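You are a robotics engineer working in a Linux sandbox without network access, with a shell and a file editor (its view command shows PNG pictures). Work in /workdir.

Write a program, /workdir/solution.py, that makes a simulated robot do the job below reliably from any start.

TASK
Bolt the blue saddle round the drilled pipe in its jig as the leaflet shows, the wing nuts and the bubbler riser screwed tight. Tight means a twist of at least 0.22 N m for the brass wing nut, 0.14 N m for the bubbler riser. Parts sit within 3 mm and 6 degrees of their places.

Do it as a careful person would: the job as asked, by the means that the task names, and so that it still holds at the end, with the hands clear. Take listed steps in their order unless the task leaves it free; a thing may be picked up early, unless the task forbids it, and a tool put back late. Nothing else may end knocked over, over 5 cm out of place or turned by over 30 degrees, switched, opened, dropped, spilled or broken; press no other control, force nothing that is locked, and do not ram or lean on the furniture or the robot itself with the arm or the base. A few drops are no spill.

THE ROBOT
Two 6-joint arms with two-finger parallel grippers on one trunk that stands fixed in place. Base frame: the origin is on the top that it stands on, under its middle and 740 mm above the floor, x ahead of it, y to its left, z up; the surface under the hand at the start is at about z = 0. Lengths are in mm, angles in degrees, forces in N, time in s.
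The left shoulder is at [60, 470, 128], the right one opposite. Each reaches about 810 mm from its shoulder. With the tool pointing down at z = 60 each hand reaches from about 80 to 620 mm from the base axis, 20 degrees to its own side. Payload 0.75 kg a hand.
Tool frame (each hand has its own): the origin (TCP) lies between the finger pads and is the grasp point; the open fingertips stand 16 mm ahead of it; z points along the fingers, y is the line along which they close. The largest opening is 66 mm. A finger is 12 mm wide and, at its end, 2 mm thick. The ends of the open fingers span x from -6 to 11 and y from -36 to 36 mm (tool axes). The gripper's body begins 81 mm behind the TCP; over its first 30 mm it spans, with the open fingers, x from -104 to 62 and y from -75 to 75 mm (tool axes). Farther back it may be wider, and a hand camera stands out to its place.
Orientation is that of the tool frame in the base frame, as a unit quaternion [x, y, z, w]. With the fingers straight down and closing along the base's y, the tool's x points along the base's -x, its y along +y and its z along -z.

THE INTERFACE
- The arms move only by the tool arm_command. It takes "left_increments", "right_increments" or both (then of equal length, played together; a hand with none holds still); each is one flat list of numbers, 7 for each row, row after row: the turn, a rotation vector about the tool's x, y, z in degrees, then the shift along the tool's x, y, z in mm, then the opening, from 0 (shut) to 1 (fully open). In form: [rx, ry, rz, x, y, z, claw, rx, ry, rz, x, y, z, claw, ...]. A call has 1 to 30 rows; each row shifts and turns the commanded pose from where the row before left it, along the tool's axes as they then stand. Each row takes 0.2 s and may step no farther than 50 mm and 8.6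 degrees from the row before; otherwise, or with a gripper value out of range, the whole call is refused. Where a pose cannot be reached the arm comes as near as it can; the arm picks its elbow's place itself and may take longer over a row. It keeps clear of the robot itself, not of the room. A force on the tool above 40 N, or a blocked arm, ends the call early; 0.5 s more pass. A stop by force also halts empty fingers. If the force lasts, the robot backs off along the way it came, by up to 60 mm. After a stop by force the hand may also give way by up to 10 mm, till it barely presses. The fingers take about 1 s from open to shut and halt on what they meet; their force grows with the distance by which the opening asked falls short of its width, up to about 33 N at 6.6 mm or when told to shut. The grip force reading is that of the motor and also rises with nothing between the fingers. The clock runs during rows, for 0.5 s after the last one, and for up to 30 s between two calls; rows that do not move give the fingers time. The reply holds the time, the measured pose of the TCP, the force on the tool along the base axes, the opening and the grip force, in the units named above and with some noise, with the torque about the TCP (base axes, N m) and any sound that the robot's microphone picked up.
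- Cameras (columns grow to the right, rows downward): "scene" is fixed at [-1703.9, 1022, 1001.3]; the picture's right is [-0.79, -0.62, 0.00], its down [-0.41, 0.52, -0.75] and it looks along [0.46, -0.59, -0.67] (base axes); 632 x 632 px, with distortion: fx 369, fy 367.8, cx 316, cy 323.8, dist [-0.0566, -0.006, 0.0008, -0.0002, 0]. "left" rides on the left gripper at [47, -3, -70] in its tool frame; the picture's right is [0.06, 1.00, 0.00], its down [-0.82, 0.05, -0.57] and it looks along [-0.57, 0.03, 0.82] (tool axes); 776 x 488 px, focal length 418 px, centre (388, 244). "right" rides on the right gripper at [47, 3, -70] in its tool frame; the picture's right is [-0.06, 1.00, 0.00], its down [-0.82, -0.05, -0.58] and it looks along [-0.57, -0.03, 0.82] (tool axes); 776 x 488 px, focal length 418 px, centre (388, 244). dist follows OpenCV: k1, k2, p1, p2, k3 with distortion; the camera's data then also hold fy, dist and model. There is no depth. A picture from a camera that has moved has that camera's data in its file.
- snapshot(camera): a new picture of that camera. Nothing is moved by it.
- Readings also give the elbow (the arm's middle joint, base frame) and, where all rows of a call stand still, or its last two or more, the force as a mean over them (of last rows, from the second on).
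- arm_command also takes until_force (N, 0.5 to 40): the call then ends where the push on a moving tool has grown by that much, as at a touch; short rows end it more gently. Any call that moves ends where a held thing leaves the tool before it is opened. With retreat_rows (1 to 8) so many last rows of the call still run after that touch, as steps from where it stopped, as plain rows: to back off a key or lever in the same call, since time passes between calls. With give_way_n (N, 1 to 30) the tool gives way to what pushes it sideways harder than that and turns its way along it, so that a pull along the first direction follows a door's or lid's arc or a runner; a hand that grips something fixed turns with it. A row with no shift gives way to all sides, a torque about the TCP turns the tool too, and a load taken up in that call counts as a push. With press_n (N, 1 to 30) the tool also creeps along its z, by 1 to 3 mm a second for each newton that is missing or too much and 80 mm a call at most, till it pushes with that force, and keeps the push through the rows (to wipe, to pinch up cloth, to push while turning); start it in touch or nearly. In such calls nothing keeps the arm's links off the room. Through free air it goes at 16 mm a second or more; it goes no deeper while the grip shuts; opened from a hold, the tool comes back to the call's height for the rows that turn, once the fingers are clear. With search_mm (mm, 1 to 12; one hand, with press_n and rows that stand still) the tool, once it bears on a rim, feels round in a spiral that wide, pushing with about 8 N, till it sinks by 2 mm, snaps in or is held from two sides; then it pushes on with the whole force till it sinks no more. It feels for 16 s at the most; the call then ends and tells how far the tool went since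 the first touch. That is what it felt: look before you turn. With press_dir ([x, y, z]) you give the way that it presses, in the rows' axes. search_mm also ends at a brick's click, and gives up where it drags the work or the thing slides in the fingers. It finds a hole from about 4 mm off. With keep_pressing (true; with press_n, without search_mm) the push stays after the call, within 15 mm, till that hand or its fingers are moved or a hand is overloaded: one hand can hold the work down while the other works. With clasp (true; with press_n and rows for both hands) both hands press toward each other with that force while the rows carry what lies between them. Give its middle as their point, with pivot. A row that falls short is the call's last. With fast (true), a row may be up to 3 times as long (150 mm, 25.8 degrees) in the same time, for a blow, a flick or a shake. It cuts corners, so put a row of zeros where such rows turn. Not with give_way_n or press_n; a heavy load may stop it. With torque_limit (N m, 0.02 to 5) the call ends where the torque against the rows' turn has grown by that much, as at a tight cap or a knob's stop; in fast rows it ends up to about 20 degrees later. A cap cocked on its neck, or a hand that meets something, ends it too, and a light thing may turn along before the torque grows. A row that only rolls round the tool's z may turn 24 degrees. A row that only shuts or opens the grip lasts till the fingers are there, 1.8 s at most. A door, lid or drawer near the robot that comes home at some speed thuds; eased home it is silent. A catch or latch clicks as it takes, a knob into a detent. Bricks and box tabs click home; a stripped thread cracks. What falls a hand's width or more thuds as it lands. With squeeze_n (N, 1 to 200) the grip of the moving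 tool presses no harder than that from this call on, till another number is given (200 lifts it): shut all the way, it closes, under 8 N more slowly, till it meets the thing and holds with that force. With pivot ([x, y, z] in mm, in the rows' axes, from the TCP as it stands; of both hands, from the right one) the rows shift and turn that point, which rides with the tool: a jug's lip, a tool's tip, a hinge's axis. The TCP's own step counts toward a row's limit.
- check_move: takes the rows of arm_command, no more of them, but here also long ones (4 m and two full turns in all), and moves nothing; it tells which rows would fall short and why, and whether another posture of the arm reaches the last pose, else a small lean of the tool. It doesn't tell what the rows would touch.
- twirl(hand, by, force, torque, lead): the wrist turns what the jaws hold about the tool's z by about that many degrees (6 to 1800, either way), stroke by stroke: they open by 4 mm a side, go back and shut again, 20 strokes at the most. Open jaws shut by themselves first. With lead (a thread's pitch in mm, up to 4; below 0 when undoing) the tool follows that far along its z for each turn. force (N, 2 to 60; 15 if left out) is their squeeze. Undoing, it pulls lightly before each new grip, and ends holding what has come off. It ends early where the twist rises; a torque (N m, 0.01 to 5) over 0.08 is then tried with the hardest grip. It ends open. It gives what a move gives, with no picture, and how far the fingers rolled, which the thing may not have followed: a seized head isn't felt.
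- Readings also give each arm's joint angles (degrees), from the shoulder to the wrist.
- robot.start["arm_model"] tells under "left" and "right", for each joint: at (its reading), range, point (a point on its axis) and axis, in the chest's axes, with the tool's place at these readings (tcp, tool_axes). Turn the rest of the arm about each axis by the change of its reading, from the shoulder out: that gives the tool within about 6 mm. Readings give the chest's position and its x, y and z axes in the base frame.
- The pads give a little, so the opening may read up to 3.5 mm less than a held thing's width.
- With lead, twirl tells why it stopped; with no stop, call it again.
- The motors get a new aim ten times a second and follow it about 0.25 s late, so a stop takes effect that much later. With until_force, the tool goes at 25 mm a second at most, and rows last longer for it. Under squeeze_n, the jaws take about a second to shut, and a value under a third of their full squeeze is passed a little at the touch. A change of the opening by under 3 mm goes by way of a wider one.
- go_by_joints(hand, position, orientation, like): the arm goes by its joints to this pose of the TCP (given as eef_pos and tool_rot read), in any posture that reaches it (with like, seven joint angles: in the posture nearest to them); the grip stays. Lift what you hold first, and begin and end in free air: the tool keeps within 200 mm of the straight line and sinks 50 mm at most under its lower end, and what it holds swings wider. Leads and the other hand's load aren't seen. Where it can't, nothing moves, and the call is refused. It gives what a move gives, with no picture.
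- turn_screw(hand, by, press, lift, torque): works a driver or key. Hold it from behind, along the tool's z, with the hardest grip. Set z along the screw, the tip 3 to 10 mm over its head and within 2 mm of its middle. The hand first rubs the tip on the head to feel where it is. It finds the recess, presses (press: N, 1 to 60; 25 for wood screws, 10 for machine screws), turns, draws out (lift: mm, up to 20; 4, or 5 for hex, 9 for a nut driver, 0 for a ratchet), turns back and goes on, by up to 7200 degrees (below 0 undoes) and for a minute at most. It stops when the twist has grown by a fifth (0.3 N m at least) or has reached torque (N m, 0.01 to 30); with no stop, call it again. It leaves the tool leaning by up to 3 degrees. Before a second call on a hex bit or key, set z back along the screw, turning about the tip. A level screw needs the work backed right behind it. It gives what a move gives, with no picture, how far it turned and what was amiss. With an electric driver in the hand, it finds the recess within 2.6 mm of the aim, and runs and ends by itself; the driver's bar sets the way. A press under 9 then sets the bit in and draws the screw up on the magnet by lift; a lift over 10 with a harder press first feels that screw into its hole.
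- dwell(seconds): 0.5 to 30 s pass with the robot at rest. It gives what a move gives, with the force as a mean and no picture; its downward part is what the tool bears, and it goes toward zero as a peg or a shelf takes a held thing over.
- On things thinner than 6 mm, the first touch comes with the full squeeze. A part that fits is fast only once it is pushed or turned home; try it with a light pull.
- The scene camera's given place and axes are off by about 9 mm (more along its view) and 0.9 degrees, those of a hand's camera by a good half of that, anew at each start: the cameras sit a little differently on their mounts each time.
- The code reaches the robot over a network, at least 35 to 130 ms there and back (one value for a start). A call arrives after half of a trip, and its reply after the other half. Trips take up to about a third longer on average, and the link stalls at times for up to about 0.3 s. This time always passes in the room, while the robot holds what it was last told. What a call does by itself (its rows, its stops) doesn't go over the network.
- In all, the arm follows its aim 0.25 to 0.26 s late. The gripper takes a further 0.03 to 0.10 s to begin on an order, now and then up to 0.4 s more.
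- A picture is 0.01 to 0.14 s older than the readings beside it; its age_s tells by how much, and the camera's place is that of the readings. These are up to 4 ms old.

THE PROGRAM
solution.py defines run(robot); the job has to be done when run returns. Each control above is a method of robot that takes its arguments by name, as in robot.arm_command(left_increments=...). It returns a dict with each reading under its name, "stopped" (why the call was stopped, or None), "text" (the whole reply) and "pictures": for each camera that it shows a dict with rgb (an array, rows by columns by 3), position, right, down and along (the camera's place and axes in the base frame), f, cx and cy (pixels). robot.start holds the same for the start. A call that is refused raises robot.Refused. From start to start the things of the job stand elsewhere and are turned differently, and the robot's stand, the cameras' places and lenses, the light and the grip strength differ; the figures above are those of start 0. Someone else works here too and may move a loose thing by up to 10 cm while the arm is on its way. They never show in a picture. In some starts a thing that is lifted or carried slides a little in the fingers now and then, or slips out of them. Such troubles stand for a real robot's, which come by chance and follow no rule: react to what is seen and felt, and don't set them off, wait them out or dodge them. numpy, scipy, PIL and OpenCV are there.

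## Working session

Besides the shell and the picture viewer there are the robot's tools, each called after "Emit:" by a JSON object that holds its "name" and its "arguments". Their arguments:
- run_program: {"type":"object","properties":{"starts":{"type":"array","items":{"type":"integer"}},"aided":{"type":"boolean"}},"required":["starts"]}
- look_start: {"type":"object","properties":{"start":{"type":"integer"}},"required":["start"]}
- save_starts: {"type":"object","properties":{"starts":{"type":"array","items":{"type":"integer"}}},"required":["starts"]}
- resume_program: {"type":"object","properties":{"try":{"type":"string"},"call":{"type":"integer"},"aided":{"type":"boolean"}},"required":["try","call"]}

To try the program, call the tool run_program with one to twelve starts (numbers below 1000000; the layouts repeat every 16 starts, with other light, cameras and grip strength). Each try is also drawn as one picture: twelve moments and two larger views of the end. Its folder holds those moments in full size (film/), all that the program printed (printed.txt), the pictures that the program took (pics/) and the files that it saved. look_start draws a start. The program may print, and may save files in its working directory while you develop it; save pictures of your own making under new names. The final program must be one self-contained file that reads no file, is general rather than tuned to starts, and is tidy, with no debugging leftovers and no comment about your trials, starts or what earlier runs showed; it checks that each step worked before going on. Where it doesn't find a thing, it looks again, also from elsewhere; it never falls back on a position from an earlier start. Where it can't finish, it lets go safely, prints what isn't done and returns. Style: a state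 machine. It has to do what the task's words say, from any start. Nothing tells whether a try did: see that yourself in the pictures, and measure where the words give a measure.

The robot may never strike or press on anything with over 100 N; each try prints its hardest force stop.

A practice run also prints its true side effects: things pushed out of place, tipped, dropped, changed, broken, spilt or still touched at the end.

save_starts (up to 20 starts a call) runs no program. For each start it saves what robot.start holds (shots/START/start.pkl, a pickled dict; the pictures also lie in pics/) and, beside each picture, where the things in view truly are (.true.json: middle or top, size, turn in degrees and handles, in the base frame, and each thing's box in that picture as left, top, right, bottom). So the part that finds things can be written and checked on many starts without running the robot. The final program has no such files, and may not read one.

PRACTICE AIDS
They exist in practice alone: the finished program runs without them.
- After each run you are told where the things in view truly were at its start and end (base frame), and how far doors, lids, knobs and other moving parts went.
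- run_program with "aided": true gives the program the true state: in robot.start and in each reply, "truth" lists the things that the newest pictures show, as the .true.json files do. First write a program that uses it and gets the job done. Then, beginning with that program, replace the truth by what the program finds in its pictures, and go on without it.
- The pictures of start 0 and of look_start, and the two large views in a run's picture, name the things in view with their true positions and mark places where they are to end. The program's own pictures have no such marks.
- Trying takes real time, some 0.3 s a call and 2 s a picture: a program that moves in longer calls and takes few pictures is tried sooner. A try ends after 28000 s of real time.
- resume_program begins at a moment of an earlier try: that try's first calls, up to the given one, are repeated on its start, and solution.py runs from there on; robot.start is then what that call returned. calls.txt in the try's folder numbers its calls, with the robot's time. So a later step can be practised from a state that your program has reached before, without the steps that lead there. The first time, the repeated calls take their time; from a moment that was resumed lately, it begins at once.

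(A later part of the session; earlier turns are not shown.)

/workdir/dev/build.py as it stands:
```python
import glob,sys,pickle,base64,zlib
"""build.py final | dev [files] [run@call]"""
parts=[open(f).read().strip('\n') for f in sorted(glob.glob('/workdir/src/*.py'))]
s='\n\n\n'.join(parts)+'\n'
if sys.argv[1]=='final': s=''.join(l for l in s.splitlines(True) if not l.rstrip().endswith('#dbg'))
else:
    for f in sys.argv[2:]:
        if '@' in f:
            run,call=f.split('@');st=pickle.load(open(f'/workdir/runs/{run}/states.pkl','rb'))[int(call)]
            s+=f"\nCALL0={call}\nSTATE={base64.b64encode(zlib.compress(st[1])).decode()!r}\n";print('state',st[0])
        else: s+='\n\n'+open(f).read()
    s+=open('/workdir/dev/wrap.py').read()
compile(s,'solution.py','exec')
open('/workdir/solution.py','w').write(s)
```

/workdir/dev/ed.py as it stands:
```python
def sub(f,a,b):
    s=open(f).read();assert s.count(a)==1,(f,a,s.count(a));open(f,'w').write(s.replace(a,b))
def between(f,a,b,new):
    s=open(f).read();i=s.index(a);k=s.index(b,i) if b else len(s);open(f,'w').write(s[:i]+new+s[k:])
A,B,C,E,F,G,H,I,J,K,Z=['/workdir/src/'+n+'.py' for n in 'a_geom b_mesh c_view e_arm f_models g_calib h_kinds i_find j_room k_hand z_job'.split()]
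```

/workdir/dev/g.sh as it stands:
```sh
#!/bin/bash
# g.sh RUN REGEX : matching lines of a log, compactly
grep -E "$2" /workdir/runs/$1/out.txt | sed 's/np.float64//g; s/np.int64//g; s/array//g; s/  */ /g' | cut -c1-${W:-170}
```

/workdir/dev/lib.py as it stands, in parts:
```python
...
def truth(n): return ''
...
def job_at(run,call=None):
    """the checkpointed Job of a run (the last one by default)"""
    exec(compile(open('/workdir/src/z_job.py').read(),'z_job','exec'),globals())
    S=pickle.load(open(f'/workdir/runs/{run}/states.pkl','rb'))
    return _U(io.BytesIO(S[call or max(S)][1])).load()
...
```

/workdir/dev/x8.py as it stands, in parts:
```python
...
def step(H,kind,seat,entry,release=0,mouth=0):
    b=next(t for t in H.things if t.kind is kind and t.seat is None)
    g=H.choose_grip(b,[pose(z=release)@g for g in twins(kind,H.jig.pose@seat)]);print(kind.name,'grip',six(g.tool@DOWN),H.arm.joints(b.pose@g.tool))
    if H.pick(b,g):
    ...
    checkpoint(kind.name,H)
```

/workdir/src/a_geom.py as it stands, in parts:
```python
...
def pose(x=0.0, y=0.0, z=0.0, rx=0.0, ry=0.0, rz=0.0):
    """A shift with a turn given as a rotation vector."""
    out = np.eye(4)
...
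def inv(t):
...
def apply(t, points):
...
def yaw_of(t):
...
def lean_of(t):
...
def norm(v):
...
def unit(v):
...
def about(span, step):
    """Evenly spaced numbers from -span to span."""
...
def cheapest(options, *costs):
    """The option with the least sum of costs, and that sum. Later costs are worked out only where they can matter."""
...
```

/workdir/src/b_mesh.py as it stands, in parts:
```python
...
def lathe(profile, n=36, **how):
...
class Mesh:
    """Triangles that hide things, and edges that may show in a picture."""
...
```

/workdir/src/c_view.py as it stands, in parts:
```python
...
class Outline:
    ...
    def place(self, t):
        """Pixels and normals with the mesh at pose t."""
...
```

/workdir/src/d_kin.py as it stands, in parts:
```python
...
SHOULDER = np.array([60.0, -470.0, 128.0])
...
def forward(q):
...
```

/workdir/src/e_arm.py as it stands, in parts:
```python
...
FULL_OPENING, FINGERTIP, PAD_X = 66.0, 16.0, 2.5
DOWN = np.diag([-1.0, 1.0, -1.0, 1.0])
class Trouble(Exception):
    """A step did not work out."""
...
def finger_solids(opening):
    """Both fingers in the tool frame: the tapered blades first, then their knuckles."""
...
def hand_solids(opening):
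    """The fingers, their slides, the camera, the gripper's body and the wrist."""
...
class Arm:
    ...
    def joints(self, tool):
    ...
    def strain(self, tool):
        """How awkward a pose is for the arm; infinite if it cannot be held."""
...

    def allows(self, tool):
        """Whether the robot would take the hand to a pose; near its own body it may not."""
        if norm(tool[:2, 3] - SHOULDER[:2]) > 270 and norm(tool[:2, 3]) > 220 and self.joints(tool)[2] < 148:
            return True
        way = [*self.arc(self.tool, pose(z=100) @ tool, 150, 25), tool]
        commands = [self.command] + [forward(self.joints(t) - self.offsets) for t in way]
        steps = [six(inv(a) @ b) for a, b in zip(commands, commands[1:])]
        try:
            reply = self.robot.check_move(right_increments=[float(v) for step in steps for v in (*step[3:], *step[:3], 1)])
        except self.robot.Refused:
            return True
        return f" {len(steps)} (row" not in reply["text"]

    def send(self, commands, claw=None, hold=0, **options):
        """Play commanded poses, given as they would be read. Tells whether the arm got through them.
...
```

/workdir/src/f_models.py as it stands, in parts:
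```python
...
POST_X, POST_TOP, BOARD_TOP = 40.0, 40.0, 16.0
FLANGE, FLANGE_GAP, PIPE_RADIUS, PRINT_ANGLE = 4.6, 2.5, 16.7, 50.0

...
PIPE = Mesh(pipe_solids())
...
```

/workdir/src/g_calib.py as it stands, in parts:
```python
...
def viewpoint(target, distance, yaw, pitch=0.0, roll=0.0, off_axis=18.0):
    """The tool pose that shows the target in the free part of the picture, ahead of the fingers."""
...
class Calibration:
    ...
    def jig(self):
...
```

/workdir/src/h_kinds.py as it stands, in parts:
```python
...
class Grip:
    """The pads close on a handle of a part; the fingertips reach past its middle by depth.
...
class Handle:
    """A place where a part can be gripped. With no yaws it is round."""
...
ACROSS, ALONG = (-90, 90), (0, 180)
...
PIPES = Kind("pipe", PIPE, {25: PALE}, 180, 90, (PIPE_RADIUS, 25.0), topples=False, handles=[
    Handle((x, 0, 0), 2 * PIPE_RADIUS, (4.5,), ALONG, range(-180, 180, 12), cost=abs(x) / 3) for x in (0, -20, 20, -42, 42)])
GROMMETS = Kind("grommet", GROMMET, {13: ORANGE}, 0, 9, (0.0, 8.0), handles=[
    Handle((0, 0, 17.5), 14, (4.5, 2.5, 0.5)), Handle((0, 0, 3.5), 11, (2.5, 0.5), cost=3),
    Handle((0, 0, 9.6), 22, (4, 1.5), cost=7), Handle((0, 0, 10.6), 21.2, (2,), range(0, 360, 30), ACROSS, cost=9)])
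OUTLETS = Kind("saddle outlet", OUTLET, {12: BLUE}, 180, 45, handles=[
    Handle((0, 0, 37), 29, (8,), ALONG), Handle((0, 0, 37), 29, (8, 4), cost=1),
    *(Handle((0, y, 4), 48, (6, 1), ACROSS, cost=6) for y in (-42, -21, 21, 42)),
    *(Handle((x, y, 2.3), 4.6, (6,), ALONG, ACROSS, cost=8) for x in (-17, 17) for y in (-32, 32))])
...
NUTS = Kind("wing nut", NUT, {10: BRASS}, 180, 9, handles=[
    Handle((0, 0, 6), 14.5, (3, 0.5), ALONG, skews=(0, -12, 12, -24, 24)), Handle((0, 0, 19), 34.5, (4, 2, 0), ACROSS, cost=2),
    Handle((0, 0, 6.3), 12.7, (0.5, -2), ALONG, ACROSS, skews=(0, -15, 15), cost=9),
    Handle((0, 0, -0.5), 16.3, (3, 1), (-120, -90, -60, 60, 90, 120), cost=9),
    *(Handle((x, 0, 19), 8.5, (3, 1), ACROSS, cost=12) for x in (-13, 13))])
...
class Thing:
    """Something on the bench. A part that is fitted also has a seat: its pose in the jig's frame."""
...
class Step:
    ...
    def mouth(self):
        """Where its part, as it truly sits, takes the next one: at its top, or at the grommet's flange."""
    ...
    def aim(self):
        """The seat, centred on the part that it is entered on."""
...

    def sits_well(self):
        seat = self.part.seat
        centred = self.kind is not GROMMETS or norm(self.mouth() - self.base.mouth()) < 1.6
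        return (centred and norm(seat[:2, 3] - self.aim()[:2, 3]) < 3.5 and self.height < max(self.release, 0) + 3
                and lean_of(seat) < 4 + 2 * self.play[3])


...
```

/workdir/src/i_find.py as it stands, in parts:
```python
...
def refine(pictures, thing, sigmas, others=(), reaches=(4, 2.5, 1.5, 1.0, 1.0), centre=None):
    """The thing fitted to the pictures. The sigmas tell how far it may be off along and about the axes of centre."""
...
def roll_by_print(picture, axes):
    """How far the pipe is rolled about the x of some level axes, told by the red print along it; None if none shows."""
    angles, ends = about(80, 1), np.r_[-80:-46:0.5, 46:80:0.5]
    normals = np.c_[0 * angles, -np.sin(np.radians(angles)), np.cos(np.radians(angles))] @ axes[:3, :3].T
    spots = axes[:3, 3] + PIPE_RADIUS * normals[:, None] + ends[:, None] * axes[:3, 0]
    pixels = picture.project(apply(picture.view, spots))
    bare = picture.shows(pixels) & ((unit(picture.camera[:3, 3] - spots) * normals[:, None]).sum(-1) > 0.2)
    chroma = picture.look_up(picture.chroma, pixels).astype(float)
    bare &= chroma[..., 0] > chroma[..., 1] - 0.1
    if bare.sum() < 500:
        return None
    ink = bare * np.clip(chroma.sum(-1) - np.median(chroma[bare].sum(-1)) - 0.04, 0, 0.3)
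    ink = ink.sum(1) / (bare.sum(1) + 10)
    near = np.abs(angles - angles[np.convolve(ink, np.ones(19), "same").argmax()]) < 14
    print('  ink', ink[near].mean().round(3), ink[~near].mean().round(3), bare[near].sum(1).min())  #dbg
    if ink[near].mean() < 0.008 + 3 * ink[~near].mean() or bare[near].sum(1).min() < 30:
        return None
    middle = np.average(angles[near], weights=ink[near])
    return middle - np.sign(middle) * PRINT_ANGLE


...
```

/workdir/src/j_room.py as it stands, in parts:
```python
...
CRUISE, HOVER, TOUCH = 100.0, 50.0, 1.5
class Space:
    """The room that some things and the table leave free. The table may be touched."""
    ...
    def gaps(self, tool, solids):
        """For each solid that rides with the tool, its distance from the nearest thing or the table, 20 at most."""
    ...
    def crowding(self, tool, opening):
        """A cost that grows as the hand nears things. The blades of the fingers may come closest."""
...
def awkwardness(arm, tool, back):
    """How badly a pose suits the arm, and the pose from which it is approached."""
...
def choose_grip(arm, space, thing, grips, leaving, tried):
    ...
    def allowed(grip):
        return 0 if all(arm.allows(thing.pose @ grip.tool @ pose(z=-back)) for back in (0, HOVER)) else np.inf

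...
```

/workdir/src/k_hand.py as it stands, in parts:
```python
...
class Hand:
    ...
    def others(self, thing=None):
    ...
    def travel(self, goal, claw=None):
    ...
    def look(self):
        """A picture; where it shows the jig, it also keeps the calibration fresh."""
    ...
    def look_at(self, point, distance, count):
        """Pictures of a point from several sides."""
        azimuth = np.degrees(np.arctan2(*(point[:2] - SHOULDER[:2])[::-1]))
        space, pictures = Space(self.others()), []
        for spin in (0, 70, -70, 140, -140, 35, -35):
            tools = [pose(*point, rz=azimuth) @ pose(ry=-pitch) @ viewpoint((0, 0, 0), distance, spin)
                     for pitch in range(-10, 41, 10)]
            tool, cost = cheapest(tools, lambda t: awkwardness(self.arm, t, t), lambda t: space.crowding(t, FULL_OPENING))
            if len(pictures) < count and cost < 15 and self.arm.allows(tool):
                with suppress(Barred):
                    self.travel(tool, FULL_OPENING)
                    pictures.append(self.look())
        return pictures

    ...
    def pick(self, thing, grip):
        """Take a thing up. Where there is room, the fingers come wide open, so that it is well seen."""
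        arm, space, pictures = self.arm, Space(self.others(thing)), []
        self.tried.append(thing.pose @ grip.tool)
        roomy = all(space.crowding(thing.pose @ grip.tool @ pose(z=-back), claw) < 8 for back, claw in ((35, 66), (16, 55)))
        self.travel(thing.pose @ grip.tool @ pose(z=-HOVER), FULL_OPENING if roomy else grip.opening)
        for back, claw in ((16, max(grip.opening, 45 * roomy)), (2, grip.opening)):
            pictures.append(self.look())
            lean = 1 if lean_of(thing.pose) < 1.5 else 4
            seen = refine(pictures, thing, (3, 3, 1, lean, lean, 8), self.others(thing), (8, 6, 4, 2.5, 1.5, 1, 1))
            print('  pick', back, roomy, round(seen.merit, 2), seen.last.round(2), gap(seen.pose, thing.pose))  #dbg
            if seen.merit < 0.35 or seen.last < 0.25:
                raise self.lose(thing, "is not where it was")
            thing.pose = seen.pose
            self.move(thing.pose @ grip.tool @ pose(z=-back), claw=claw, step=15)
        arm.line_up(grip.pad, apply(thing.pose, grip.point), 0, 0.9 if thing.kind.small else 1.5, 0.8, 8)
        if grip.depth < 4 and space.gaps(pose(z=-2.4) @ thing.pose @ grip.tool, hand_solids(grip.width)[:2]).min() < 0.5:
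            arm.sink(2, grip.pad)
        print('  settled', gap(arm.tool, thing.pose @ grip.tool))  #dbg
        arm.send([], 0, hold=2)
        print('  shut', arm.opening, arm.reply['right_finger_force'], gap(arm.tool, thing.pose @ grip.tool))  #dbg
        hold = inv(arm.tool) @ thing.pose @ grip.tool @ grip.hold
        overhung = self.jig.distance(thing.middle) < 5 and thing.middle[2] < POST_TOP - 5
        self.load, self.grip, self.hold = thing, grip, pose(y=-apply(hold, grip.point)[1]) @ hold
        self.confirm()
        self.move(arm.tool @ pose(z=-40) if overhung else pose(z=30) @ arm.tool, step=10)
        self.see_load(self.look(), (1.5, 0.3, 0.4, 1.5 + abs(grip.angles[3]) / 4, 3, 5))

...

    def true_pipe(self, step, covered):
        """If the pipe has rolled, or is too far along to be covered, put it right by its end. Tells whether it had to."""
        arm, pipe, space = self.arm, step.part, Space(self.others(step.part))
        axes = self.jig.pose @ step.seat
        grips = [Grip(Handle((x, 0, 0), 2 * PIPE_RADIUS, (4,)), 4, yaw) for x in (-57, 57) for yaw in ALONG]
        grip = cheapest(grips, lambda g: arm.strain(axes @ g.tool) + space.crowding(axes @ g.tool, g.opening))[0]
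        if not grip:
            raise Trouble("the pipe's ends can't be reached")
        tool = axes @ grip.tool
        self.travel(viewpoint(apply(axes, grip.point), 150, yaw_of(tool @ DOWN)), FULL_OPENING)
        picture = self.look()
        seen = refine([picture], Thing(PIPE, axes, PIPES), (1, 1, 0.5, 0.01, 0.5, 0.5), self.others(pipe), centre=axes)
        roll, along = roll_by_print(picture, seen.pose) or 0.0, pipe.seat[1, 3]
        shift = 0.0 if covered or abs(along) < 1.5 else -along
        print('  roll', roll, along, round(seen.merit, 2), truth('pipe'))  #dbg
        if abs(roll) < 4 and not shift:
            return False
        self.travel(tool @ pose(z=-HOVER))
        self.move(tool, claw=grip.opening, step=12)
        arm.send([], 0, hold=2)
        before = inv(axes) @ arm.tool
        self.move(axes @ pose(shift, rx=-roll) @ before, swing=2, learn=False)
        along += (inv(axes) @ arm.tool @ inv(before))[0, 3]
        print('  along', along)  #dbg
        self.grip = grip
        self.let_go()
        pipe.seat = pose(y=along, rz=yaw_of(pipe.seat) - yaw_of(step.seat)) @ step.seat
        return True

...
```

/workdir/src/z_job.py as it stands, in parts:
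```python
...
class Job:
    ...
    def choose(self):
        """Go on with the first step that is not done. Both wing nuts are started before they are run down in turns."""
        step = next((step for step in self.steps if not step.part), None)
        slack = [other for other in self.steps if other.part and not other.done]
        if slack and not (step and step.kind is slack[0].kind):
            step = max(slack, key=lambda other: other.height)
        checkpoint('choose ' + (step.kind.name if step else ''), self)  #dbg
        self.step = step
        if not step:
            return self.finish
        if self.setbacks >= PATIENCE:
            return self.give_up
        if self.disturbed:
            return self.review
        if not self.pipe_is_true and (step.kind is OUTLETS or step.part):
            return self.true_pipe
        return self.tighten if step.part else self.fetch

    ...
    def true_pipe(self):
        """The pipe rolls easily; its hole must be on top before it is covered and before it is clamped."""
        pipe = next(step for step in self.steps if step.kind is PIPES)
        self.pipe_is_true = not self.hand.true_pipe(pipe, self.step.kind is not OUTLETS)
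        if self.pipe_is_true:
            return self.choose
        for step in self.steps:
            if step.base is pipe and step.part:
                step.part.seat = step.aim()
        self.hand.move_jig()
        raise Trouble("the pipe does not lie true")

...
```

```bash
cd /workdir && for s in 56 54; do echo == $s; W=200 dev/g.sh 031_start$s 'entered|swivel|twist|wound|drive|tighten' | awk '/wound 90[0-9]/{n++} n>=2' | sed -E 's/\[\(\[(260|259|261|339|340|341|300|299|301)\.0, -1(89|90|91)\.0, /{\1 /g' | cut -c1-170; done
```

```text
== 56
 wound 905 False 0.6 {260 68.0], 157.0, 0, [57.0, 80.0])] {300 36.0], 90.0, 0, [26.0, 46.0])] {300 48.0], -90.0, 0, [31.0, 65.0])] [([432.0, -385.0, 44.0], 23.0,
>> tighten wing nut 734.1
 entered 1.0 [ 0.31 -0.87 0.91]
 swivel True 124.5 [0.05, -0.01, 0.08] [-0.3, -1.1, -1.3] [ 1.02 -0.49 0.62] 16.1 {340 68.0], 144.0, 0, [56.0, 80.0])]
 entered 0.4 [ 0.47 -0.98 -0.37]
 swivel False 63.4 [-0.02, 0.02, 0.01] [-0.3, 0.3, 0.2] [ 1.07 -0.01 0.04] 16.4 {340 69.0], 25.0, 1, [57.0, 81.0])]
 twist 66.2 [-0.02, -0.14, 0.31] 16.7 4.5 [ 0.69 -0.11 0.21] {340 69.0], 24.0, 1, [57.0, 81.0])]
 twist 70.3 [-0.01, -0.11, 0.37] 16.7 4.0 [0.59 0.05 0.51] {340 69.0], 21.0, 1, [58.0, 81.0])]
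 twist 73.9 [-0.03, -0.12, 0.33] 16.8 4.2 [0.56 0.34 0.8 ] {339 70.0], 17.0, 0, [58.0, 81.0])]
 twist 78.6 [0.05, -0.05, 0.33] 17.2 5.4 [ 0.37 -0.05 1.29] {339 70.0], 13.0, 1, [58.0, 82.0])]
 twist 82.2 [-0.06, -0.08, 0.38] 17.3 5.8 [0.16 0.02 1.39] {339 70.0], 10.0, 1, [58.0, 82.0])]
 twist 86.2 [-0.03, -0.16, 0.4] 17.4 5.5 [0.07 0.31 1.48] {339 70.0], 6.0, 1, [58.0, 82.0])]
 twist 90.0 [-0.04, -0.1, 0.39] 17.4 6.4 [0.03 0.26 1.65] {339 70.0], 2.0, 1, [58.0, 82.0])]
 twist 94.4 [0.06, -0.12, 0.41] 17.5 6.9 [ 0.04 -0.14 1.85] {339 70.0], -2.0, 1, [59.0, 82.0])]
 twist 98.1 [-0.15, 0.18, 0.42] 17.5 7.1 [0.06 0.6 1.94] {339 71.0], -6.0, 1, [58.0, 83.0])]
 twist 101.9 [-0.15, -0.05, 0.49] 17.5 6.7 [0.18 0.87 2.06] {339 71.0], -9.0, 2, [58.0, 83.0])]
 wound 343 True -0.2 {339 71.0], -9.0, 2, [58.0, 83.0])] {300 38.0], 90.0, 2, [26.0, 50.0])] {299 50.0], -90.0, 2, [30.0, 69.0])] [([432.0, -385.0, 44.0], 23.0, 
>> tighten wing nut 776.0
 entered 1.1 [0.32 0.17 0.4 ]
 swivel False -54.7 [0.02, 0.02, -0.03] [1.1, 2.0, 0.5] [0.35 0.17 0.46] 15.3 {259 69.0], 148.0, 1, [57.0, 81.0])]
 twist -51.6 [0.0, -0.07, 0.09] 15.7 1.2 [ 0.12 -0.08 0.77] {259 69.0], 148.0, 1, [57.0, 81.0])]
 twist -48.0 [0.1, 0.04, 0.28] 17.1 4.3 [ 0.78 -0.13 1.48] {260 70.0], 148.0, 0, [58.0, 82.0])]
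 twist -44.4 [-0.03, 0.03, 0.46] 17.2 4.5 [0.92 0.31 1.58] {260 70.0], 145.0, 1, [58.0, 82.0])]
 twist -40.2 [0.1, 0.03, 0.43] 17.1 4.9 [1.04 0.48 1.91] {260 70.0], 142.0, 1, [58.0, 82.0])]
 twist -36.4 [-0.05, 0.06, 0.49] 17.2 5.6 [1.17 0.73 2.12] {260 70.0], 138.0, 1, [59.0, 82.0])]
 wound 23 True 1.0 {259 69.0], 138.0, 1, [57.0, 81.0])] {300 37.0], 90.0, 2, [26.0, 49.0])] {299 49.0], -90.0, 2, [31.0, 68.0])] [([432.0, -385.0, 44.0], 23.0, 0
>> tighten wing nut 795.4
 entered 0.3 [-0.41 -0.97 -1.09]
 swivel False -77.8 [0.03, -0.05, 0.04] [-1.9, -0.1, -0.1] [-0.73 0.65 -1.15] 15.4 {260 69.0], 138.0, 1, [57.0, 80.0]), ([340.0, -190.0, 68.0], -16.0, 1, [56.0, 80.0])]
 twist -74.5 [0.11, -0.06, 0.27] 16.2 12.8 [-0.36 0.4 -1. ] {260 69.0], 138.0, 1, [57.0, 81.0]), ([340.0, -190.0, 68.0], -16.0, 1, [56.0, 80.0])]
 twist -73.4 [0.04, -0.02, -0.07] 16.6 0.1 [-1.63 0.9 -0.33] {260 69.0], 138.0, 1, [57.0, 81.0]), ([340.0, -190.0, 68.0], -25.0, 1, [56.0, 79.0])]
 wound 8 False 0.3 {260 69.0], 139.0, 1, [57.0, 81.0]), ([340.0, -190.0, 68.0], -25.0, 1, [56.0, 80.0])] {300 36.0], 90.0, 0, [26.0, 46.0])] {300 48.0], -90.0, 0
>> tighten wing nut 810.4
 entered 0.2 [-0.04 -1.43 -1.99]
 swivel False -62.1 [0.01, -0.06, 0.0] [-0.4, -0.7, -0.2] [ 0.19 0.68 -1.8 ] 16.0 {260 69.0], 139.0, 1, [57.0, 81.0]), ([340.0, -190.0, 68.0], -30.0, 1, [56.0, 79.0])]
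 twist -58.9 [0.07, -0.11, 0.42] 16.7 3.7 [ 0.04 0.29 -1.5 ] {260 69.0], 138.0, 1, [57.0, 81.0]), ([340.0, -190.0, 68.0], -31.0, 1, [56.0, 80.0])]
 twist -55.4 [0.04, -0.01, 0.63] 17.4 6.2 [ 0.31 0.45 -1.27] {260 69.0], 138.0, 1, [57.0, 81.0]), ([340.0, -190.0, 68.0], -32.0, 1, [56.0, 80.0])]
 wound 13 True 0.2 {260 69.0], 139.0, 1, [57.0, 80.0]), ([340.0, -190.0, 68.0], -32.0, 1, [56.0, 80.0])] {300 36.0], 90.0, 0, [26.0, 47.0])] {299 48.0], -90.0, 0
 drive True 2.5 160.2 [-0.2, 0.1, 0.06] [2.3, 0.5, 3.9] [ 1. -1.56 3.94] 25.8 {301 130.0], -101.0, 1, [86.0, 175.0])]
>> tighten bubbler riser 872.8
 drive True 3.8 160.1 [0.0, 0.08, 0.05] [4.8, 3.1, 0.3] [-0.88 -1.43 0.03] 25.6 {300 130.0], -61.0, 0, [86.0, 174.0])]
 drive True 2.2 159.9 [0.12, 0.02, 0.08] [1.6, 1.1, 0.3] [ 0.29 -1.42 1.36] 25.7 {300 128.0], -21.0, 1, [83.0, 172.0])]
 drive False 0.6 -44.9 [0.11, 0.19, -0.3] [-1.0, 0.9, 0.3] [0.8 0.17 1.21] 25.7 {300 127.0], -136.0, 1, [83.0, 171.0])]
 twist -42.7 [-0.01, 0.08, 0.3] 25.7 32.2 [0.68 0.12 1.31] {300 127.0], -139.0, 1, [83.0, 171.0])]
 twist -39.1 [0.0, 0.03, 0.46] 25.7 33.1 [0.5 0.2 1.51] {300 127.0], -140.0, 0, [83.0, 171.0])]
 wound 755 True 1.0 {260 69.0], 139.0, 0, [57.0, 80.0]), ([340.0, -190.0, 68.0], -32.0, 0, [57.0, 80.0])] {300 36.0], 90.0, 0, [26.0, 47.0])] {299 48.0], -90.0, 
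>> tighten bubbler riser 929.9
 drive False 1.2 -157.8 [0.09, 0.03, -0.3] [-0.6, -0.6, -1.9] [-0.14 0.17 0.3 ] 26.1 {300 127.0], -138.0, 1, [83.0, 171.0])]
 twist -156.2 [-0.06, 0.12, 0.53] 26.1 32.7 [-0.13 0.25 0.3 ] {300 127.0], -140.0, 1, [83.0, 171.0])]
 wound 2 True 2.2 {260 69.0], 139.0, 0, [57.0, 80.0]), ([340.0, -190.0, 68.0], -31.0, 1, [56.0, 80.0])] {300 36.0], 90.0, 0, [26.0, 47.0])] {299 48.0], -90.0, 0,
== 54
 wound 906 False 0.5 {340 68.0], -30.0, 0, [57.0, 80.0])] {300 36.0], 90.0, 0, [26.0, 46.0])] {300 48.0], -90.0, 4, [30.0, 66.0])] [([211.0, -418.0, 44.0], -61.0
>> tighten wing nut 731.8
 entered 0.9 [0.06 0.21 1.33]
 swivel True 124.4 [0.04, -0.04, 0.05] [0.2, 0.3, 0.0] [ 0.47 -0.65 0.89] 16.1 {340 68.0], 147.0, 0, [56.0, 80.0])]
 entered 0.2 [ 0.71 -0.72 -0.12]
 swivel False 29.1 [0.06, -0.11, 0.0] [-0.2, 0.1, 0.1] [ 0.72 -0.59 -0.14] 16.5 {340 68.0], 62.0, 1, [56.0, 80.0])]
 twist 32.0 [0.04, -0.1, 0.32] 16.7 3.8 [ 0.6 -0.8 0.09] {340 68.0], 61.0, 1, [57.0, 80.0])]
 twist 35.7 [-0.02, -0.04, 0.32] 16.8 3.8 [ 0.44 -0.78 0.4 ] {340 69.0], 57.0, 0, [57.0, 80.0])]
 twist 39.7 [0.03, -0.01, 0.29] 17.3 4.2 [ 0.34 -0.82 0.32] {340 69.0], 54.0, 0, [57.0, 80.0])]
 twist 44.2 [-0.05, 0.03, 0.27] 17.3 4.5 [ 0.24 -0.75 0.51] {340 69.0], 49.0, 0, [57.0, 80.0])]
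 twist 48.3 [0.0, -0.04, 0.3] 17.5 4.9 [ 0.27 -0.73 0.67] {340 69.0], 46.0, 0, [57.0, 80.0])]
 twist 51.9 [0.0, 0.0, 0.35] 17.6 5.3 [ 0.11 -0.63 0.84] {340 69.0], 42.0, 0, [57.0, 81.0])]
 twist 55.8 [-0.03, 0.01, 0.39] 17.5 5.8 [ 0.14 -0.51 1.24] {340 69.0], 39.0, 0, [57.0, 81.0])]
 twist 59.7 [-0.04, 0.05, 0.4] 17.7 5.7 [ 0. -0.45 1.35] {340 69.0], 35.0, 0, [58.0, 81.0])]
 twist 63.7 [-0.04, 0.06, 0.38] 17.8 6.6 [ 0.07 -0.39 1.46] {340 69.0], 31.0, 0, [58.0, 81.0])]
 twist 68.0 [-0.03, -0.01, 0.39] 17.8 6.7 [ 0.03 -0.31 1.59] {340 69.0], 27.0, 1, [58.0, 81.0])]
 twist 71.8 [-0.03, 0.04, 0.44] 17.6 6.5 [ 0.02 -0.16 1.69] {340 70.0], 24.0, 1, [58.0, 81.0])]
 twist 75.8 [0.04, -0.12, 0.4] 17.7 9.7 [-0.14 0.1 1.88] {339 70.0], 20.0, 1, [58.0, 81.0])]
 wound 318 True -0.2 {339 70.0], 20.0, 1, [58.0, 81.0])] {300 37.0], 90.0, 1, [26.0, 49.0])] {300 49.0], -90.0, 6, [30.0, 68.0])] [([211.0, -418.0, 44.0], -61.0,
>> tighten wing nut 775.0
 entered 0.9 [-0.92 -0.76 -0.25]
 swivel False -55.7 [0.03, -0.03, -0.02] [-0.4, 0.3, 0.0] [ 0.18 -0.77 -0.49] 16.4 {260 69.0], 154.0, 0, [57.0, 81.0])]
 twist -52.8 [0.03, 0.06, 0.23] 16.5 2.8 [ 0.49 -0.58 -0.19] {260 69.0], 154.0, 0, [57.0, 81.0])]
 twist -49.4 [0.14, 0.06, 0.43] 17.0 4.7 [ 0.69 -0.78 0.18] {260 69.0], 152.0, 0, [58.0, 81.0])]
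 twist -45.2 [0.07, 0.02, 0.43] 17.1 5.2 [ 0.78 -0.69 0.43] {260 69.0], 148.0, 0, [58.0, 81.0])]
 twist -41.1 [0.07, 0.0, 0.5] 17.5 5.2 [ 0.84 -0.46 0.54] {260 70.0], 145.0, 1, [58.0, 81.0])]
 wound 22 True 0.8 {260 69.0], 145.0, 0, [57.0, 81.0])] {300 37.0], 90.0, 1, [26.0, 48.0])] {300 49.0], -90.0, 5, [30.0, 68.0])] [([211.0, -418.0, 44.0], -61.0, 
>> tighten wing nut 792.5
 entered 0.3 [ 0.6 -0.46 -0.89]
 swivel False -106.6 [-0.01, -0.05, 0.01] [-0.6, -0.8, -0.4] [-0.56 -0.34 -0.67] 16.2 {340 69.0], 15.0, 0, [57.0, 81.0])]
 twist -103.8 [0.05, 0.03, 0.31] 16.8 3.0 [-0.46 -0.07 -0.52] {340 69.0], 15.0, 0, [57.0, 81.0])]
 twist -100.5 [0.07, 0.05, 0.55] 17.1 4.9 [ 0.04 0.48 -0.4 ] {340 69.0], 13.0, 1, [58.0, 81.0])]
 wound 12 True 0.2 {340 69.0], 13.0, 0, [58.0, 81.0])] {300 37.0], 90.0, 1, [26.0, 48.0])] {300 49.0], -90.0, 5, [30.0, 68.0])] [([211.0, -418.0, 44.0], -61.0, 0
 drive True 2.5 159.9 [-0.04, 0.19, 0.1] [1.0, 1.7, 2.4] [ 0.84 -0.66 1.61] 25.6 {301 131.0], 164.0, 1, [86.0, 175.0])]
>> tighten bubbler riser 874.5
 drive True 4.5 159.8 [-0.02, 0.12, 0.11] [3.0, 3.3, 1.4] [ 1. -1.17 3.33] 25.8 {301 129.0], -157.0, 1, [85.0, 173.0])]
 drive True 2.9 160.2 [-0.1, 0.13, 0.1] [1.7, 1.0, -0.1] [ 0.59 -1.08 1.18] 25.8 {301 128.0], -118.0, 0, [83.0, 172.0])]
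 drive False 1.3 -48.6 [0.08, 0.02, -0.31] [-0.5, 0.0, -0.1] [1.26 1.15 1.33] 25.7 {301 127.0], 132.0, 0, [83.0, 171.0])]
 twist -46.0 [0.08, 0.04, 0.28] 25.7 32.7 [1.34 0.08 1.52] {301 127.0], 129.0, 1, [83.0, 171.0])]
 twist -42.1 [-0.05, 0.04, 0.3] 25.7 33.0 [1.35 0.08 1.73] {301 127.0], 126.0, 1, [83.0, 171.0])]
 twist -38.4 [0.08, 0.03, 0.35] 25.7 33.8 [1.12 0.29 1.8 ] {300 127.0], 123.0, 1, [83.0, 172.0])]
 twist -34.5 [-0.02, 0.09, 0.51] 25.9 33.4 [0.94 0.53 2. ] {300 127.0], 123.0, 1, [83.0, 172.0])]
 wound 752 True 1.8 {260 69.0], 145.0, 0, [57.0, 80.0]), ([340.0, -190.0, 69.0], 14.0, 0, [57.0, 80.0])] {300 37.0], 90.0, 1, [26.0, 47.0])] {300 49.0], -90.0, 5
>> tighten bubbler riser 935.4
 drive False 1.4 -158.0 [0.05, -0.05, -0.29] [-0.8, 0.0, -2.2] [1.63 0.63 1.37] 25.6 {300 127.0], 127.0, 0, [83.0, 171.0])]
 twist -155.7 [0.16, -0.06, 0.19] 25.6 32.6 [ 1. -0.31 1.68] {300 127.0], 125.0, 0, [83.0, 171.0])]
 twist -151.8 [-0.15, 0.02, 0.42] 25.6 32.7 [1.37 0.68 1.73] {300 127.0], 123.0, 0, [83.0, 171.0])]
 wound 2 True 2.4 {260 69.0], 145.0, 0, [57.0, 80.0]), ([340.0, -190.0, 69.0], 14.0, 0, [57.0, 80.0])] {300 37.0], 90.0, 1, [26.0, 47.0])] {300 49.0], -90.0, 5, 
```

```bash
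cd /workdir && for r in $(ls runs | grep -E '^0(2[2-9]|3)'); do [ -f runs/$r/out.txt ] && W=200 dev/g.sh $r ' roll ' | grep '(\[' | sed -E 's/^ *roll ([-0-9.]{1,5})[0-9e-]* [^ ]+ [^ ]+ \[\(\[[^]]*\], ([-0-9.]+), ([0-9]+).*/\1(\2:\3)/' | tr '\n' ' ' | sed "s/^/$r /;s/$/\n/"; done | grep .
```

```text
022_start8  roll 2.57622979881004 0.97 [([300.0, -190.0, 48.0], -90.0, 0, [31.0, 65.0])]  roll 2.792073675795116 0.97 [([301.0, -190.0, 48.0], -90.0, 0, [31.0, 65.0])] 
030_start35 0.0(-90.0:9) 0.282(-90.0:1) 
030_start39 -0.66(-90.0:2) -3.41(-90.0:5) -0.03(-90.0:1) 
030_start43 2.107(-90.0:1) 2.664(-90.0:1) 
030_start49 -0.36(-90.0:2) -0.81(-90.0:2) 
031_start45 0.0(90.0:11) 0.0(90.0:12) 
031_start48 2.389(90.0:3) 2.730(90.0:4) 
031_start52 4.947(-90.0:3) 0.397(-90.0:2) 3.332(-90.0:1) 
031_start54 -4.59(-90.0:6) -0.43(-90.0:2) -2.15(-90.0:4) 
031_start56 11.38(-90.0:10) 0.429(-90.0:1) 1.207(-90.0:0) 
031_start85 9.860(-90.0:9) 0.476(-90.0:0) 2.555(-90.0:2) 
```

```bash
cd /workdir/dev && python3 - <<'E'
from ed import *
sub(F,"4.6, 2.5, 16.7, 50.0","4.6, 2.5, 16.7, 48.5")
sub(I,"angles, ends = about(80, 1)","angles, ends = about(110, 1)")
between(K,"    def true_pipe(self","        shift = 0.0 if covered",'''    def pipe_roll(self, pipe, axes, view):
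        """How far the pipe is rolled about the x of some axes: by its print, which may show only from one side,
        or else by where its hole was last seen."""
        for lean in (0, 25, -25):
            self.travel(axes @ pose(rx=lean) @ inv(axes) @ view, FULL_OPENING)
            picture = self.look()
            seen = refine([picture], Thing(PIPE, axes, PIPES), (1, 1, 0.5, 0.01, 0.5, 0.5), self.others(pipe), centre=axes)
            roll = roll_by_print(picture, seen.pose)
            if roll is not None:
                return roll
        hole = (inv(axes) @ pipe.pose)[:3, 2]
        return np.degrees(np.arctan2(-hole[1], hole[2]))

    def true_pipe(self, step, covered):
        """If the pipe has rolled, or is too far along to be covered, put it right by its end. Tells whether it had to."""
        arm, pipe, space = self.arm, step.part, Space(self.others(step.part))
        axes = self.jig.pose @ step.seat
        grips = [Grip(Handle((x, 0, 0), 2 * PIPE_RADIUS, (4,)), 4, yaw) for x in (-57, 57) for yaw in ALONG]
        grip = cheapest(grips, lambda g: arm.strain(axes @ g.tool) + space.crowding(axes @ g.tool, g.opening))[0]
        if not grip:
            raise Trouble("the pipe's ends can't be reached")
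        tool, along = axes @ grip.tool, pipe.seat[1, 3]
        roll = self.pipe_roll(pipe, axes, viewpoint(apply(axes, grip.point), 150, yaw_of(tool @ DOWN)))
''')
E
grep -n "def true_pipe" -A32 ../src/k_hand.py; cat ed.py
```

```text
299:    def true_pipe(self, step, covered):
300-        """If the pipe has rolled, or is too far along to be covered, put it right by its end. Tells whether it had to."""
301-        arm, pipe, space = self.arm, step.part, Space(self.others(step.part))
302-        axes = self.jig.pose @ step.seat
303-        grips = [Grip(Handle((x, 0, 0), 2 * PIPE_RADIUS, (4,)), 4, yaw) for x in (-57, 57) for yaw in ALONG]
304-        grip = cheapest(grips, lambda g: arm.strain(axes @ g.tool) + space.crowding(axes @ g.tool, g.opening))[0]
305-        if not grip:
306-            raise Trouble("the pipe's ends can't be reached")
307-        tool, along = axes @ grip.tool, pipe.seat[1, 3]
308-        roll = self.pipe_roll(pipe, axes, viewpoint(apply(axes, grip.point), 150, yaw_of(tool @ DOWN)))
309-        shift = 0.0 if covered or abs(along) < 1.5 else -along
310-        print('  roll', roll, along, round(seen.merit, 2), truth('pipe'))  #dbg
311-        if abs(roll) < 4 and not shift:
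312-            return False
313-        self.travel(tool @ pose(z=-HOVER))
314-        self.move(tool, claw=grip.opening, step=12)
315-        arm.send([], 0, hold=2)
316-        before = inv(axes) @ arm.tool
317-        self.move(axes @ pose(shift, rx=-roll) @ before, swing=2, learn=False)
318-        along += (inv(axes) @ arm.tool @ inv(before))[0, 3]
319-        print('  along', along)  #dbg
320-        self.grip = grip
321-        self.let_go()
322-        pipe.seat = pose(y=along, rz=yaw_of(pipe.seat) - yaw_of(step.seat)) @ step.seat
323-        return True
324-
325-    # ---- threads
326-
327-    def turned_freely(self, went):
328-        """After a turn with a torque limit: nothing but that torque has stopped it. Tells whether it went all the way."""
329-        self.confirm(went or "torque" in str(self.arm.reply["stopped"]))
330-        return went
331-
def sub(f,a,b):
    s=open(f).read();assert s.count(a)==1,(f,a,s.count(a));open(f,'w').write(s.replace(a,b))
def between(f,a,b,new):
    s=open(f).read();i=s.index(a);k=s.index(b,i) if b else len(s);open(f,'w').write(s[:i]+new+s[k:])
A,B,C,E,F,G,H,I,J,K,Z=['/workdir/src/'+n+'.py' for n in 'a_geom b_mesh c_view e_arm f_models g_calib h_kinds i_find j_room k_hand z_job'.split()]
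```

```bash
cd /workdir/dev && python3 - <<'EOF'
from ed import *
sub(K,"""        print('  roll', roll, along, round(seen.merit, 2), truth('pipe'))  #dbg
        if abs(roll) < 4 and not shift:""","""        print('  roll', roll, along, truth('pipe'))  #dbg
        if abs(roll) < 3.5 and not shift:""")
sub(H,"""        centred = self.kind is not GROMMETS or norm(self.mouth() - self.base.mouth()) < 1.6
        return (centred and norm(seat[:2, 3] - self.aim()[:2, 3]) < 3.5 and self.height < max(self.release, 0) + 3
                and lean_of(seat) < 4 + 2 * self.play[3])""","""        centred = self.kind is not GROMMETS or norm(self.mouth() - self.base.mouth()) < 1.6
        return (centred and norm(seat[:2, 3] - self.aim()[:2, 3]) < 3.5 and self.height < max(self.release, 0) + 3
                and lean_of(seat) < (35 if self.kind is PIPES else 4 + 2 * self.play[3]))""")
sub(H,"""    def sits_well(self):
""","""    def sits_well(self):
        \"\"\"Whether its part is in its place. The pipe may have rolled, since it can be turned back where it lies.\"\"\"
""")
sub(Z,"(step.kind is OUTLETS or step.part):","(step.kind in (GROMMETS, OUTLETS) or step.part):")
sub(Z,"self.hand.true_pipe(pipe, self.step.kind is not OUTLETS)","self.hand.true_pipe(pipe, covered=bool(self.step.part))")
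sub(Z,"its hole must be on top before it is covered and before it is clamped.","its hole must be on top before it is plugged, covered and clamped.")
sub(E,"""    def allows(self, tool):
        \"\"\"Whether the robot would take the hand to a pose; near its own body it may not.\"\"\"
        if norm(tool[:2, 3] - SHOULDER[:2]) > 270 and norm(tool[:2, 3]) > 220 and self.joints(tool)[2] < 148:
            return True
""","""    def near_body(self, tool):
        return norm(tool[:2, 3] - SHOULDER[:2]) < 230 or norm(tool[:2, 3]) < 220 or self.joints(tool)[2] > 148

    def allows(self, tool, opening):
        \"\"\"Whether the robot would take the empty hand to a pose; near its own body it may not.
        It judges by the fingers as they stand, so they are first set to the opening in question.\"\"\"
        if not self.near_body(tool):
            return True
        if abs(self.opening - opening) > 3:
            self.send([], opening, hold=1)
""")
sub(J,"arm.allows(thing.pose @ grip.tool @ pose(z=-back)) for back in (0, HOVER)) else np.inf","arm.allows(thing.pose @ grip.tool @ pose(z=-back), grip.opening) for back in (0, HOVER)) else np.inf")
sub(K,"self.arm.allows(tool):","self.arm.allows(tool, FULL_OPENING):")
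sub(K,"""        roomy = all(space.crowding(thing.pose @ grip.tool @ pose(z=-back), claw) < 8 for back, claw in ((35, 66), (16, 55)))
""","""        roomy = not arm.near_body(thing.pose @ grip.tool) and all(
            space.crowding(thing.pose @ grip.tool @ pose(z=-back), claw) < 8 for back, claw in ((35, 66), (16, 55)))
""")
sub(H,"""    Handle((0, 0, 6.3), 12.7,""","""    Handle((0, 0, 6), 14.5, (3, 0.5), (-165, -150, -30, -15, 15, 30, 150, 165), cost=4),
    Handle((0, 0, 6.3), 12.7,""")
EOF
cat > t105.py <<'EOF'
from lib import *
import lib
run='031_start52';J=job_at(run,460);H=J.hand;A=H.arm
t=[t for t in H.things if t.kind is NUTS and t.seat is None][0];sp=Space(H.others(t));it=Space([t])
KO=Space([Thing(Mesh([lathe([(113,0),(113,80)],48)]),pose(*SHOULDER[:2]))])
rows=[]
for g in t.grips():
    tool=t.pose@g.tool
    a=awkwardness(A,tool,tool@pose(z=-HOVER));c=sp.crowding(tool,g.opening)
    cmd=forward(A.joints(tool)-A.offsets)
    P=np.concatenate([apply(cmd,s.rings.reshape(-1,3)) for s in finger_solids(g.opening)]);P=P[P[:,2]<82]
    if np.isfinite(a+c) and it.gaps(tool,hand_solids(g.width+3)).min()>.2: rows.append((round(g.cost+a+c,1),np.array(g.angles),g.point,g.depth,round(norm(P[:,:2]-SHOULDER[:2]).min(),1)))
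for r in sorted(rows,key=lambda r:r[0])[:24]: print(*r)
EOF
python3 t105.py
```

```text
2.1 [180  24   0   0] [0. 0. 6.] 3 100.4
3.2 [180  24   0   0] [0. 0. 6.] 0.5 101.4
3.2 [180  36   0   0] [0. 0. 6.] 3 112.2
4.2 [180  36   0   0] [0. 0. 6.] 0.5 113.6
6.0 [-165   24    0    0] [0. 0. 6.] 3 114.7
6.1 [180  24   0 -12] [0. 0. 6.] 0.5 104.9
7.2 [  0 -36   0   0] [0. 0. 6.] 0.5 110.1
7.2 [-165   24    0    0] [0. 0. 6.] 0.5 115.7
7.5 [165  36   0   0] [0. 0. 6.] 3 98.9
7.7 [  0 -36   0   0] [0. 0. 6.] 3 108.6
7.9 [-165   36    0    0] [0. 0. 6.] 3 118.7
8.0 [  0 -12   0  12] [0. 0. 6.] 0.5 88.8
8.2 [  0 -24   0  12] [0. 0. 6.] 0.5 101.3
8.4 [180  36   0  12] [0. 0. 6.] 0.5 112.4
8.5 [165  36   0   0] [0. 0. 6.] 0.5 100.2
8.8 [-165   36    0    0] [0. 0. 6.] 0.5 120.1
9.0 [-150   24    0    0] [0. 0. 6.] 3 120.1
9.2 [180  12   0 -12] [0. 0. 6.] 0.5 92.7
9.9 [-90  36   0   0] [ 0.  0. 19.] 0 102.8
10.0 [180  36   0 -12] [0. 0. 6.] 0.5 116.7
10.2 [-150   24    0    0] [0. 0. 6.] 0.5 121.1
10.5 [-15 -36   0   0] [0. 0. 6.] 0.5 97.1
11.0 [180  24   0  12] [0. 0. 6.] 0.5 100.2
11.1 [-15 -36   0   0] [0. 0. 6.] 3 95.9
```

```bash
cd /workdir/dev && python3 - <<'EOF'
from ed import *
sub(E,"""    def near_body(self, tool):
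        return norm(tool[:2, 3] - SHOULDER[:2]) < 230 or norm(tool[:2, 3]) < 220 or self.joints(tool)[2] > 148

""","")
sub(E,"""        if not self.near_body(tool):
            return True
""","""        inward = SHOULDER[:2] - tool[:2, 3]
        if norm(inward) > 270 and norm(tool[:2, 3]) > 220 and self.joints(tool)[2] < 148:
            return True
""")
sub(E,"""pose(z=100) @ tool, 150, 25), tool]""","""pose(z=100) @ tool, 150, 25), pose(*3 * unit(inward)) @ tool]""")
sub(K,"""        roomy = not arm.near_body(thing.pose @ grip.tool) and all(
            space.crowding(thing.pose @ grip.tool @ pose(z=-back), claw) < 8 for back, claw in ((35, 66), (16, 55)))
""","""        roomy = (all(space.crowding(thing.pose @ grip.tool @ pose(z=-back), claw) < 8 for back, claw in ((35, 66), (16, 55)))
                 and arm.allows(thing.pose @ grip.tool @ pose(z=-16), FULL_OPENING))
""")
EOF
cd /workdir; sed -i 's/^rolls=.*/rolls=[None,5,0,None,None,None,0,0,0,0]/' dev/mock.py;  python3 dev/mock.py 020_start3 42 | grep -E 'roll|TROUBLE|Done|Error|line'; for s in 85 52; do W=200 dev/g.sh 031_start$s '.' | awk '/choose grommet/{f=1} /choose saddle outlet/{f=0} f' | grep -v '^ *at \|seated bolt' | cut -c1-170 | head -50; done
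```

```text
  roll 5 0.0 
TROUBLE the pipe does not lie true
  roll 0 -0.021425412092924034 
  roll -0.0 -0.021425412092924034 
  roll 0 -0.021425412092924034 
Done: the saddle is bolted round the pipe; the wing nuts and the riser are tight.
== choose grommet @ call 169 shot 48
>> fetch grommet 232.3
 grip grommet 2.4 (([ 0. , 0. , 17.5]), ([ 2.5, 0. , 11.5]), ((285), (24), (0), (0)))
 pick 16 True 0.21 0.21 [ 1.47 1.37 0.12 0.42 -0.38 1.14]
TROUBLE the grommet is not where it was
>> recover grommet 240.7
>> choose grommet 243.6
== choose grommet @ call 176 shot 49
>> fetch grommet 243.6
>> find grommet 243.6
 hint grommet [438.02 96.61 13.7 -93.2 62.57 5.49] 112 0.49 0.76
 found grommet [(([434.4 , 105.95, 2.28, -24.69, 49.64, -51.1 ]), 53, (0.65))]
>> fetch grommet 316.7
 grip grommet inf None
 grip grommet 25.1 (([ 0. , 0. , 17.5]), ([ 2.5, 0. , 11.5]), ((-95.90793827409857), (78.0), (0.0), (0.0)))
 pick 16 True 0.8 0.83 [-0.01 -0.29 -0.29 0.05 -0.39 0.41]
 pick 2 True 0.74 0.72 [-0.09 -0.43 0.83 1.18 -0.06 0.71]
 settled [-0.34 0.3 0.23 0.03 0.07 0.02]
 shut 12.6 29.0 [-0.12 0.69 1.23 0.03 0.07 0.01]
 load 0.69 12.6 [ 0.17 0.38 0.43 0.01 0.99 -1.37]
>> set_down grommet 334.8
 rest [ 326.16 -510.48 5.67 -51.21 -46.88 86.8 ] 62.027884597767375
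 load 0.63 12.6 [-0.06 0.1 0.04 -0.01 0.72 0.13]
>> choose grommet 350.8
== choose grommet @ call 243 shot 72
>> fetch grommet 350.8
>> find grommet 350.8
 hint grommet [ 329.51 -509.57 3.92 -61.51 -25.17 118.93] 54 0.78 0.75
 found grommet [(([ 329.14, -509.77, 3.77, -57.27, -27.94, 111.51]), 53, (0.82))]
>> fetch grommet 375.7
 grip grommet 3.3 (([ 0. , 0. , 17.5]), ([ 2.5, 0. , 11.5]), ((-124.90851189652011), (36.0), (0.0), (0.0)))
 pick 16 True 0.77 0.8 [ 0.31 -0.21 0.03 -0.07 -0.38 -0.21]
 pick 2 True 0.75 0.7 [-0.24 0.1 0.2 1.14 0.03 -1.04]
 settled [-0.71 -0.21 0.06 -0.18 0.04 0.42]
 shut 12.6 28.9 [-0.88 -0.93 0.19 -0.33 0.15 -0.07]
 load 0.65 12.6 [-0.5 0.24 -0.2 -0.02 -0.13 0.46]
>> fit grommet 389.6
 load 0.54 12.6 [-0.01 0.18 0.11 -0.29 -0.21 -1.02]
 seated pipe 0.95 0.95 [ 0.03 -0. -0.22 0.39 -0. -0.06] [ 1.06 0.05 47. 2.91 2.57 89.9 ] [([301.0, -190.0, 48.0], -90.0, 3, [30.0, 66.0])]
 load 0.61 12.6 [ 0.18 0.3 -0.37 -0.13 0.56 -1.03]
 gate 8.5 (0, 0) [ 0. -0.] jig 0.8733578628710473 [ 0.53 0.11 11.06 -0.13 -0.17 -0.53]
 load 0.6 12.6 [ 0.09 -0.01 -0.17 0.03 0.06 0.05]
 gate 2.5 (0, 0) [ 0. -0.] jig 0.869162382541225 [ 0.56 0.54 4.94 -0.03 -0.35 0.15]
 load 0.62 12.6 [ 0.06 -0.02 -0.05 0.1 0. 0.18]
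>> check grommet 430.2
 seated grommet 0.73 0.73 [ 0.9 1.09 0.07 -0.15 1.84 -0.01] [ 2.96 1.08 55.87 -2.89 -0.27 -179.97] [([303.0, -189.0, 67.0], 92.0, 2, [56.0, 78.0])]
 seated grommet 0.78 0.78 [ 0.13 -0.13 -0.84 0.68 -0.05 -0.69] [ 3.09 0.96 55.04 2.8 -0.82 179.3 ] [([303.0, -189.0, 67.0], 92.0, 2, [56.0, 78.0])]
>> choose grommet 439.6
>> choose grommet 469.7
== choose grommet @ call 179 shot 48
>> fetch grommet 230.4
 grip grommet 0.6 (([ 0. , 0. , 17.5]), ([ 2.5, 0. , 11.5]), ((75), (-12), (0), (0)))
 pick 16 True 0.02 0.06 [-2.64 2.62 0.14 -0.01 0.01 -1.1 ]
TROUBLE the grommet is not where it was
>> recover grommet 236.7
>> choose grommet 239.5
== choose grommet @ call 186 shot 49
>> fetch grommet 239.5
>> find grommet 239.5
 hint grommet [180.17 147.82 14.34 -99.37 61.18 9.86] 116 0.75 0.78
 found grommet [(([ 180.14, 147.26, 14.23, -101.27, 56.53, 7.26]), 116, (0.72))]
>> fetch grommet 262.1
 grip grommet inf None
 grip grommet 45.6 (([0. , 0. , 3.5]), ([ 2.5, 0. , 13.5]), ((70.09913034144033), (-132.0), (0.0), (0.0)))
 pick 16 True 0.64 0.67 [ 0.38 0.06 1.29 -2.93 1.81 1.28]
 pick 2 True 0.65 0.67 [-0.35 -0.05 0.02 0.03 -0.92 -0.82]
 settled [-0.37 -1. -0.39 -0.31 0.14 -0.06]
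 shut 10.3 26.8 [-0.45 -1.6 -0.96 -0.57 0.11 0.04]
 load 0.61 10.3 [-1.33 0.06 0.03 -0.24 0.27 -3.31]
>> set_down grommet 286.5
 rest [ 403.18 -404.5 15.4 -105.12 -77.77 67.53] 116.92705702490977
 load 0.7 10.3 [-0.1 0.02 -0.17 -0. 1.52 -0.34]
>> choose grommet 300.9
== choose grommet @ call 234 shot 59
>> fetch grommet 300.9
>> find grommet 300.9
 hint grommet [ 402.71 -403.56 12.99 -114.85 -59.96 78.85] 112 0.8 0.92
 found grommet [(([ 402.88, -403.59, 13.79, -121.66, -51.52, 83.79]), 112, (0.66))]
>> fetch grommet 327.2
 grip grommet inf None
 grip grommet 27.7 (([ 0. , 0. , 17.5]), ([ 2.5, 0. , 11.5]), ((-135.78123563259643), (84.0), (0.0), (0.0)))
 pick 16 True 0.67 0.7 [ 0.11 -0.33 0.24 -1. -1.73 -0.76]
 pick 2 True 0.69 0.72 [ 0.59 -0.09 -0.75 1.34 0.05 0.45]
 settled [ 0.03 0.31 0.48 0.2 -0.05 0.59]
 shut 12.8 26.9 [ 1.31 -1.92 0.83 -0.13 -0.23 -0.1 ]
 slid? 0.28 0.55 [-3.09 0.09 2.1 -0.04 6.22 -0.67]
 load 0.55 12.8 [-3.09 0.09 2.1 -0.04 6.22 -0.67]
>> set_down grommet 352.4
 rest [ 403.2 -404.21 6.05 -66.64 -39.9 113.19] 63.598866440155675
 load 0.69 12.8 [ 0.18 0.13 0.13 0. 0.69 -0.55]
>> choose grommet 364.3
== choose grommet @ call 270 shot 69
>> fetch grommet 364.3
>> find grommet 364.3
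 hint grommet [ 405.68 -404.69 3.24 -59.79 -32.12 126.46] 53 0.75 0.91
 found grommet [(([ 405.54, -404.91, 3.14, -56.43, -33.19, 123.11]), 52, (0.82))]
>> fetch grommet 389.0
 grip grommet 3.4 (([ 0. , 0. , 17.5]), ([ 2.5, 0. , 11.5]), ((-111.82519304067253), (30.0), (0.0), (0.0)))
 pick 16 True 0.79 0.81 [-0.29 -0.29 1.12 0.55 -0.57 -1.38]
```

```bash
cd /workdir
python3 dev/build.py dev && cp -r src keep/src_033
```

```text
(no output)
```

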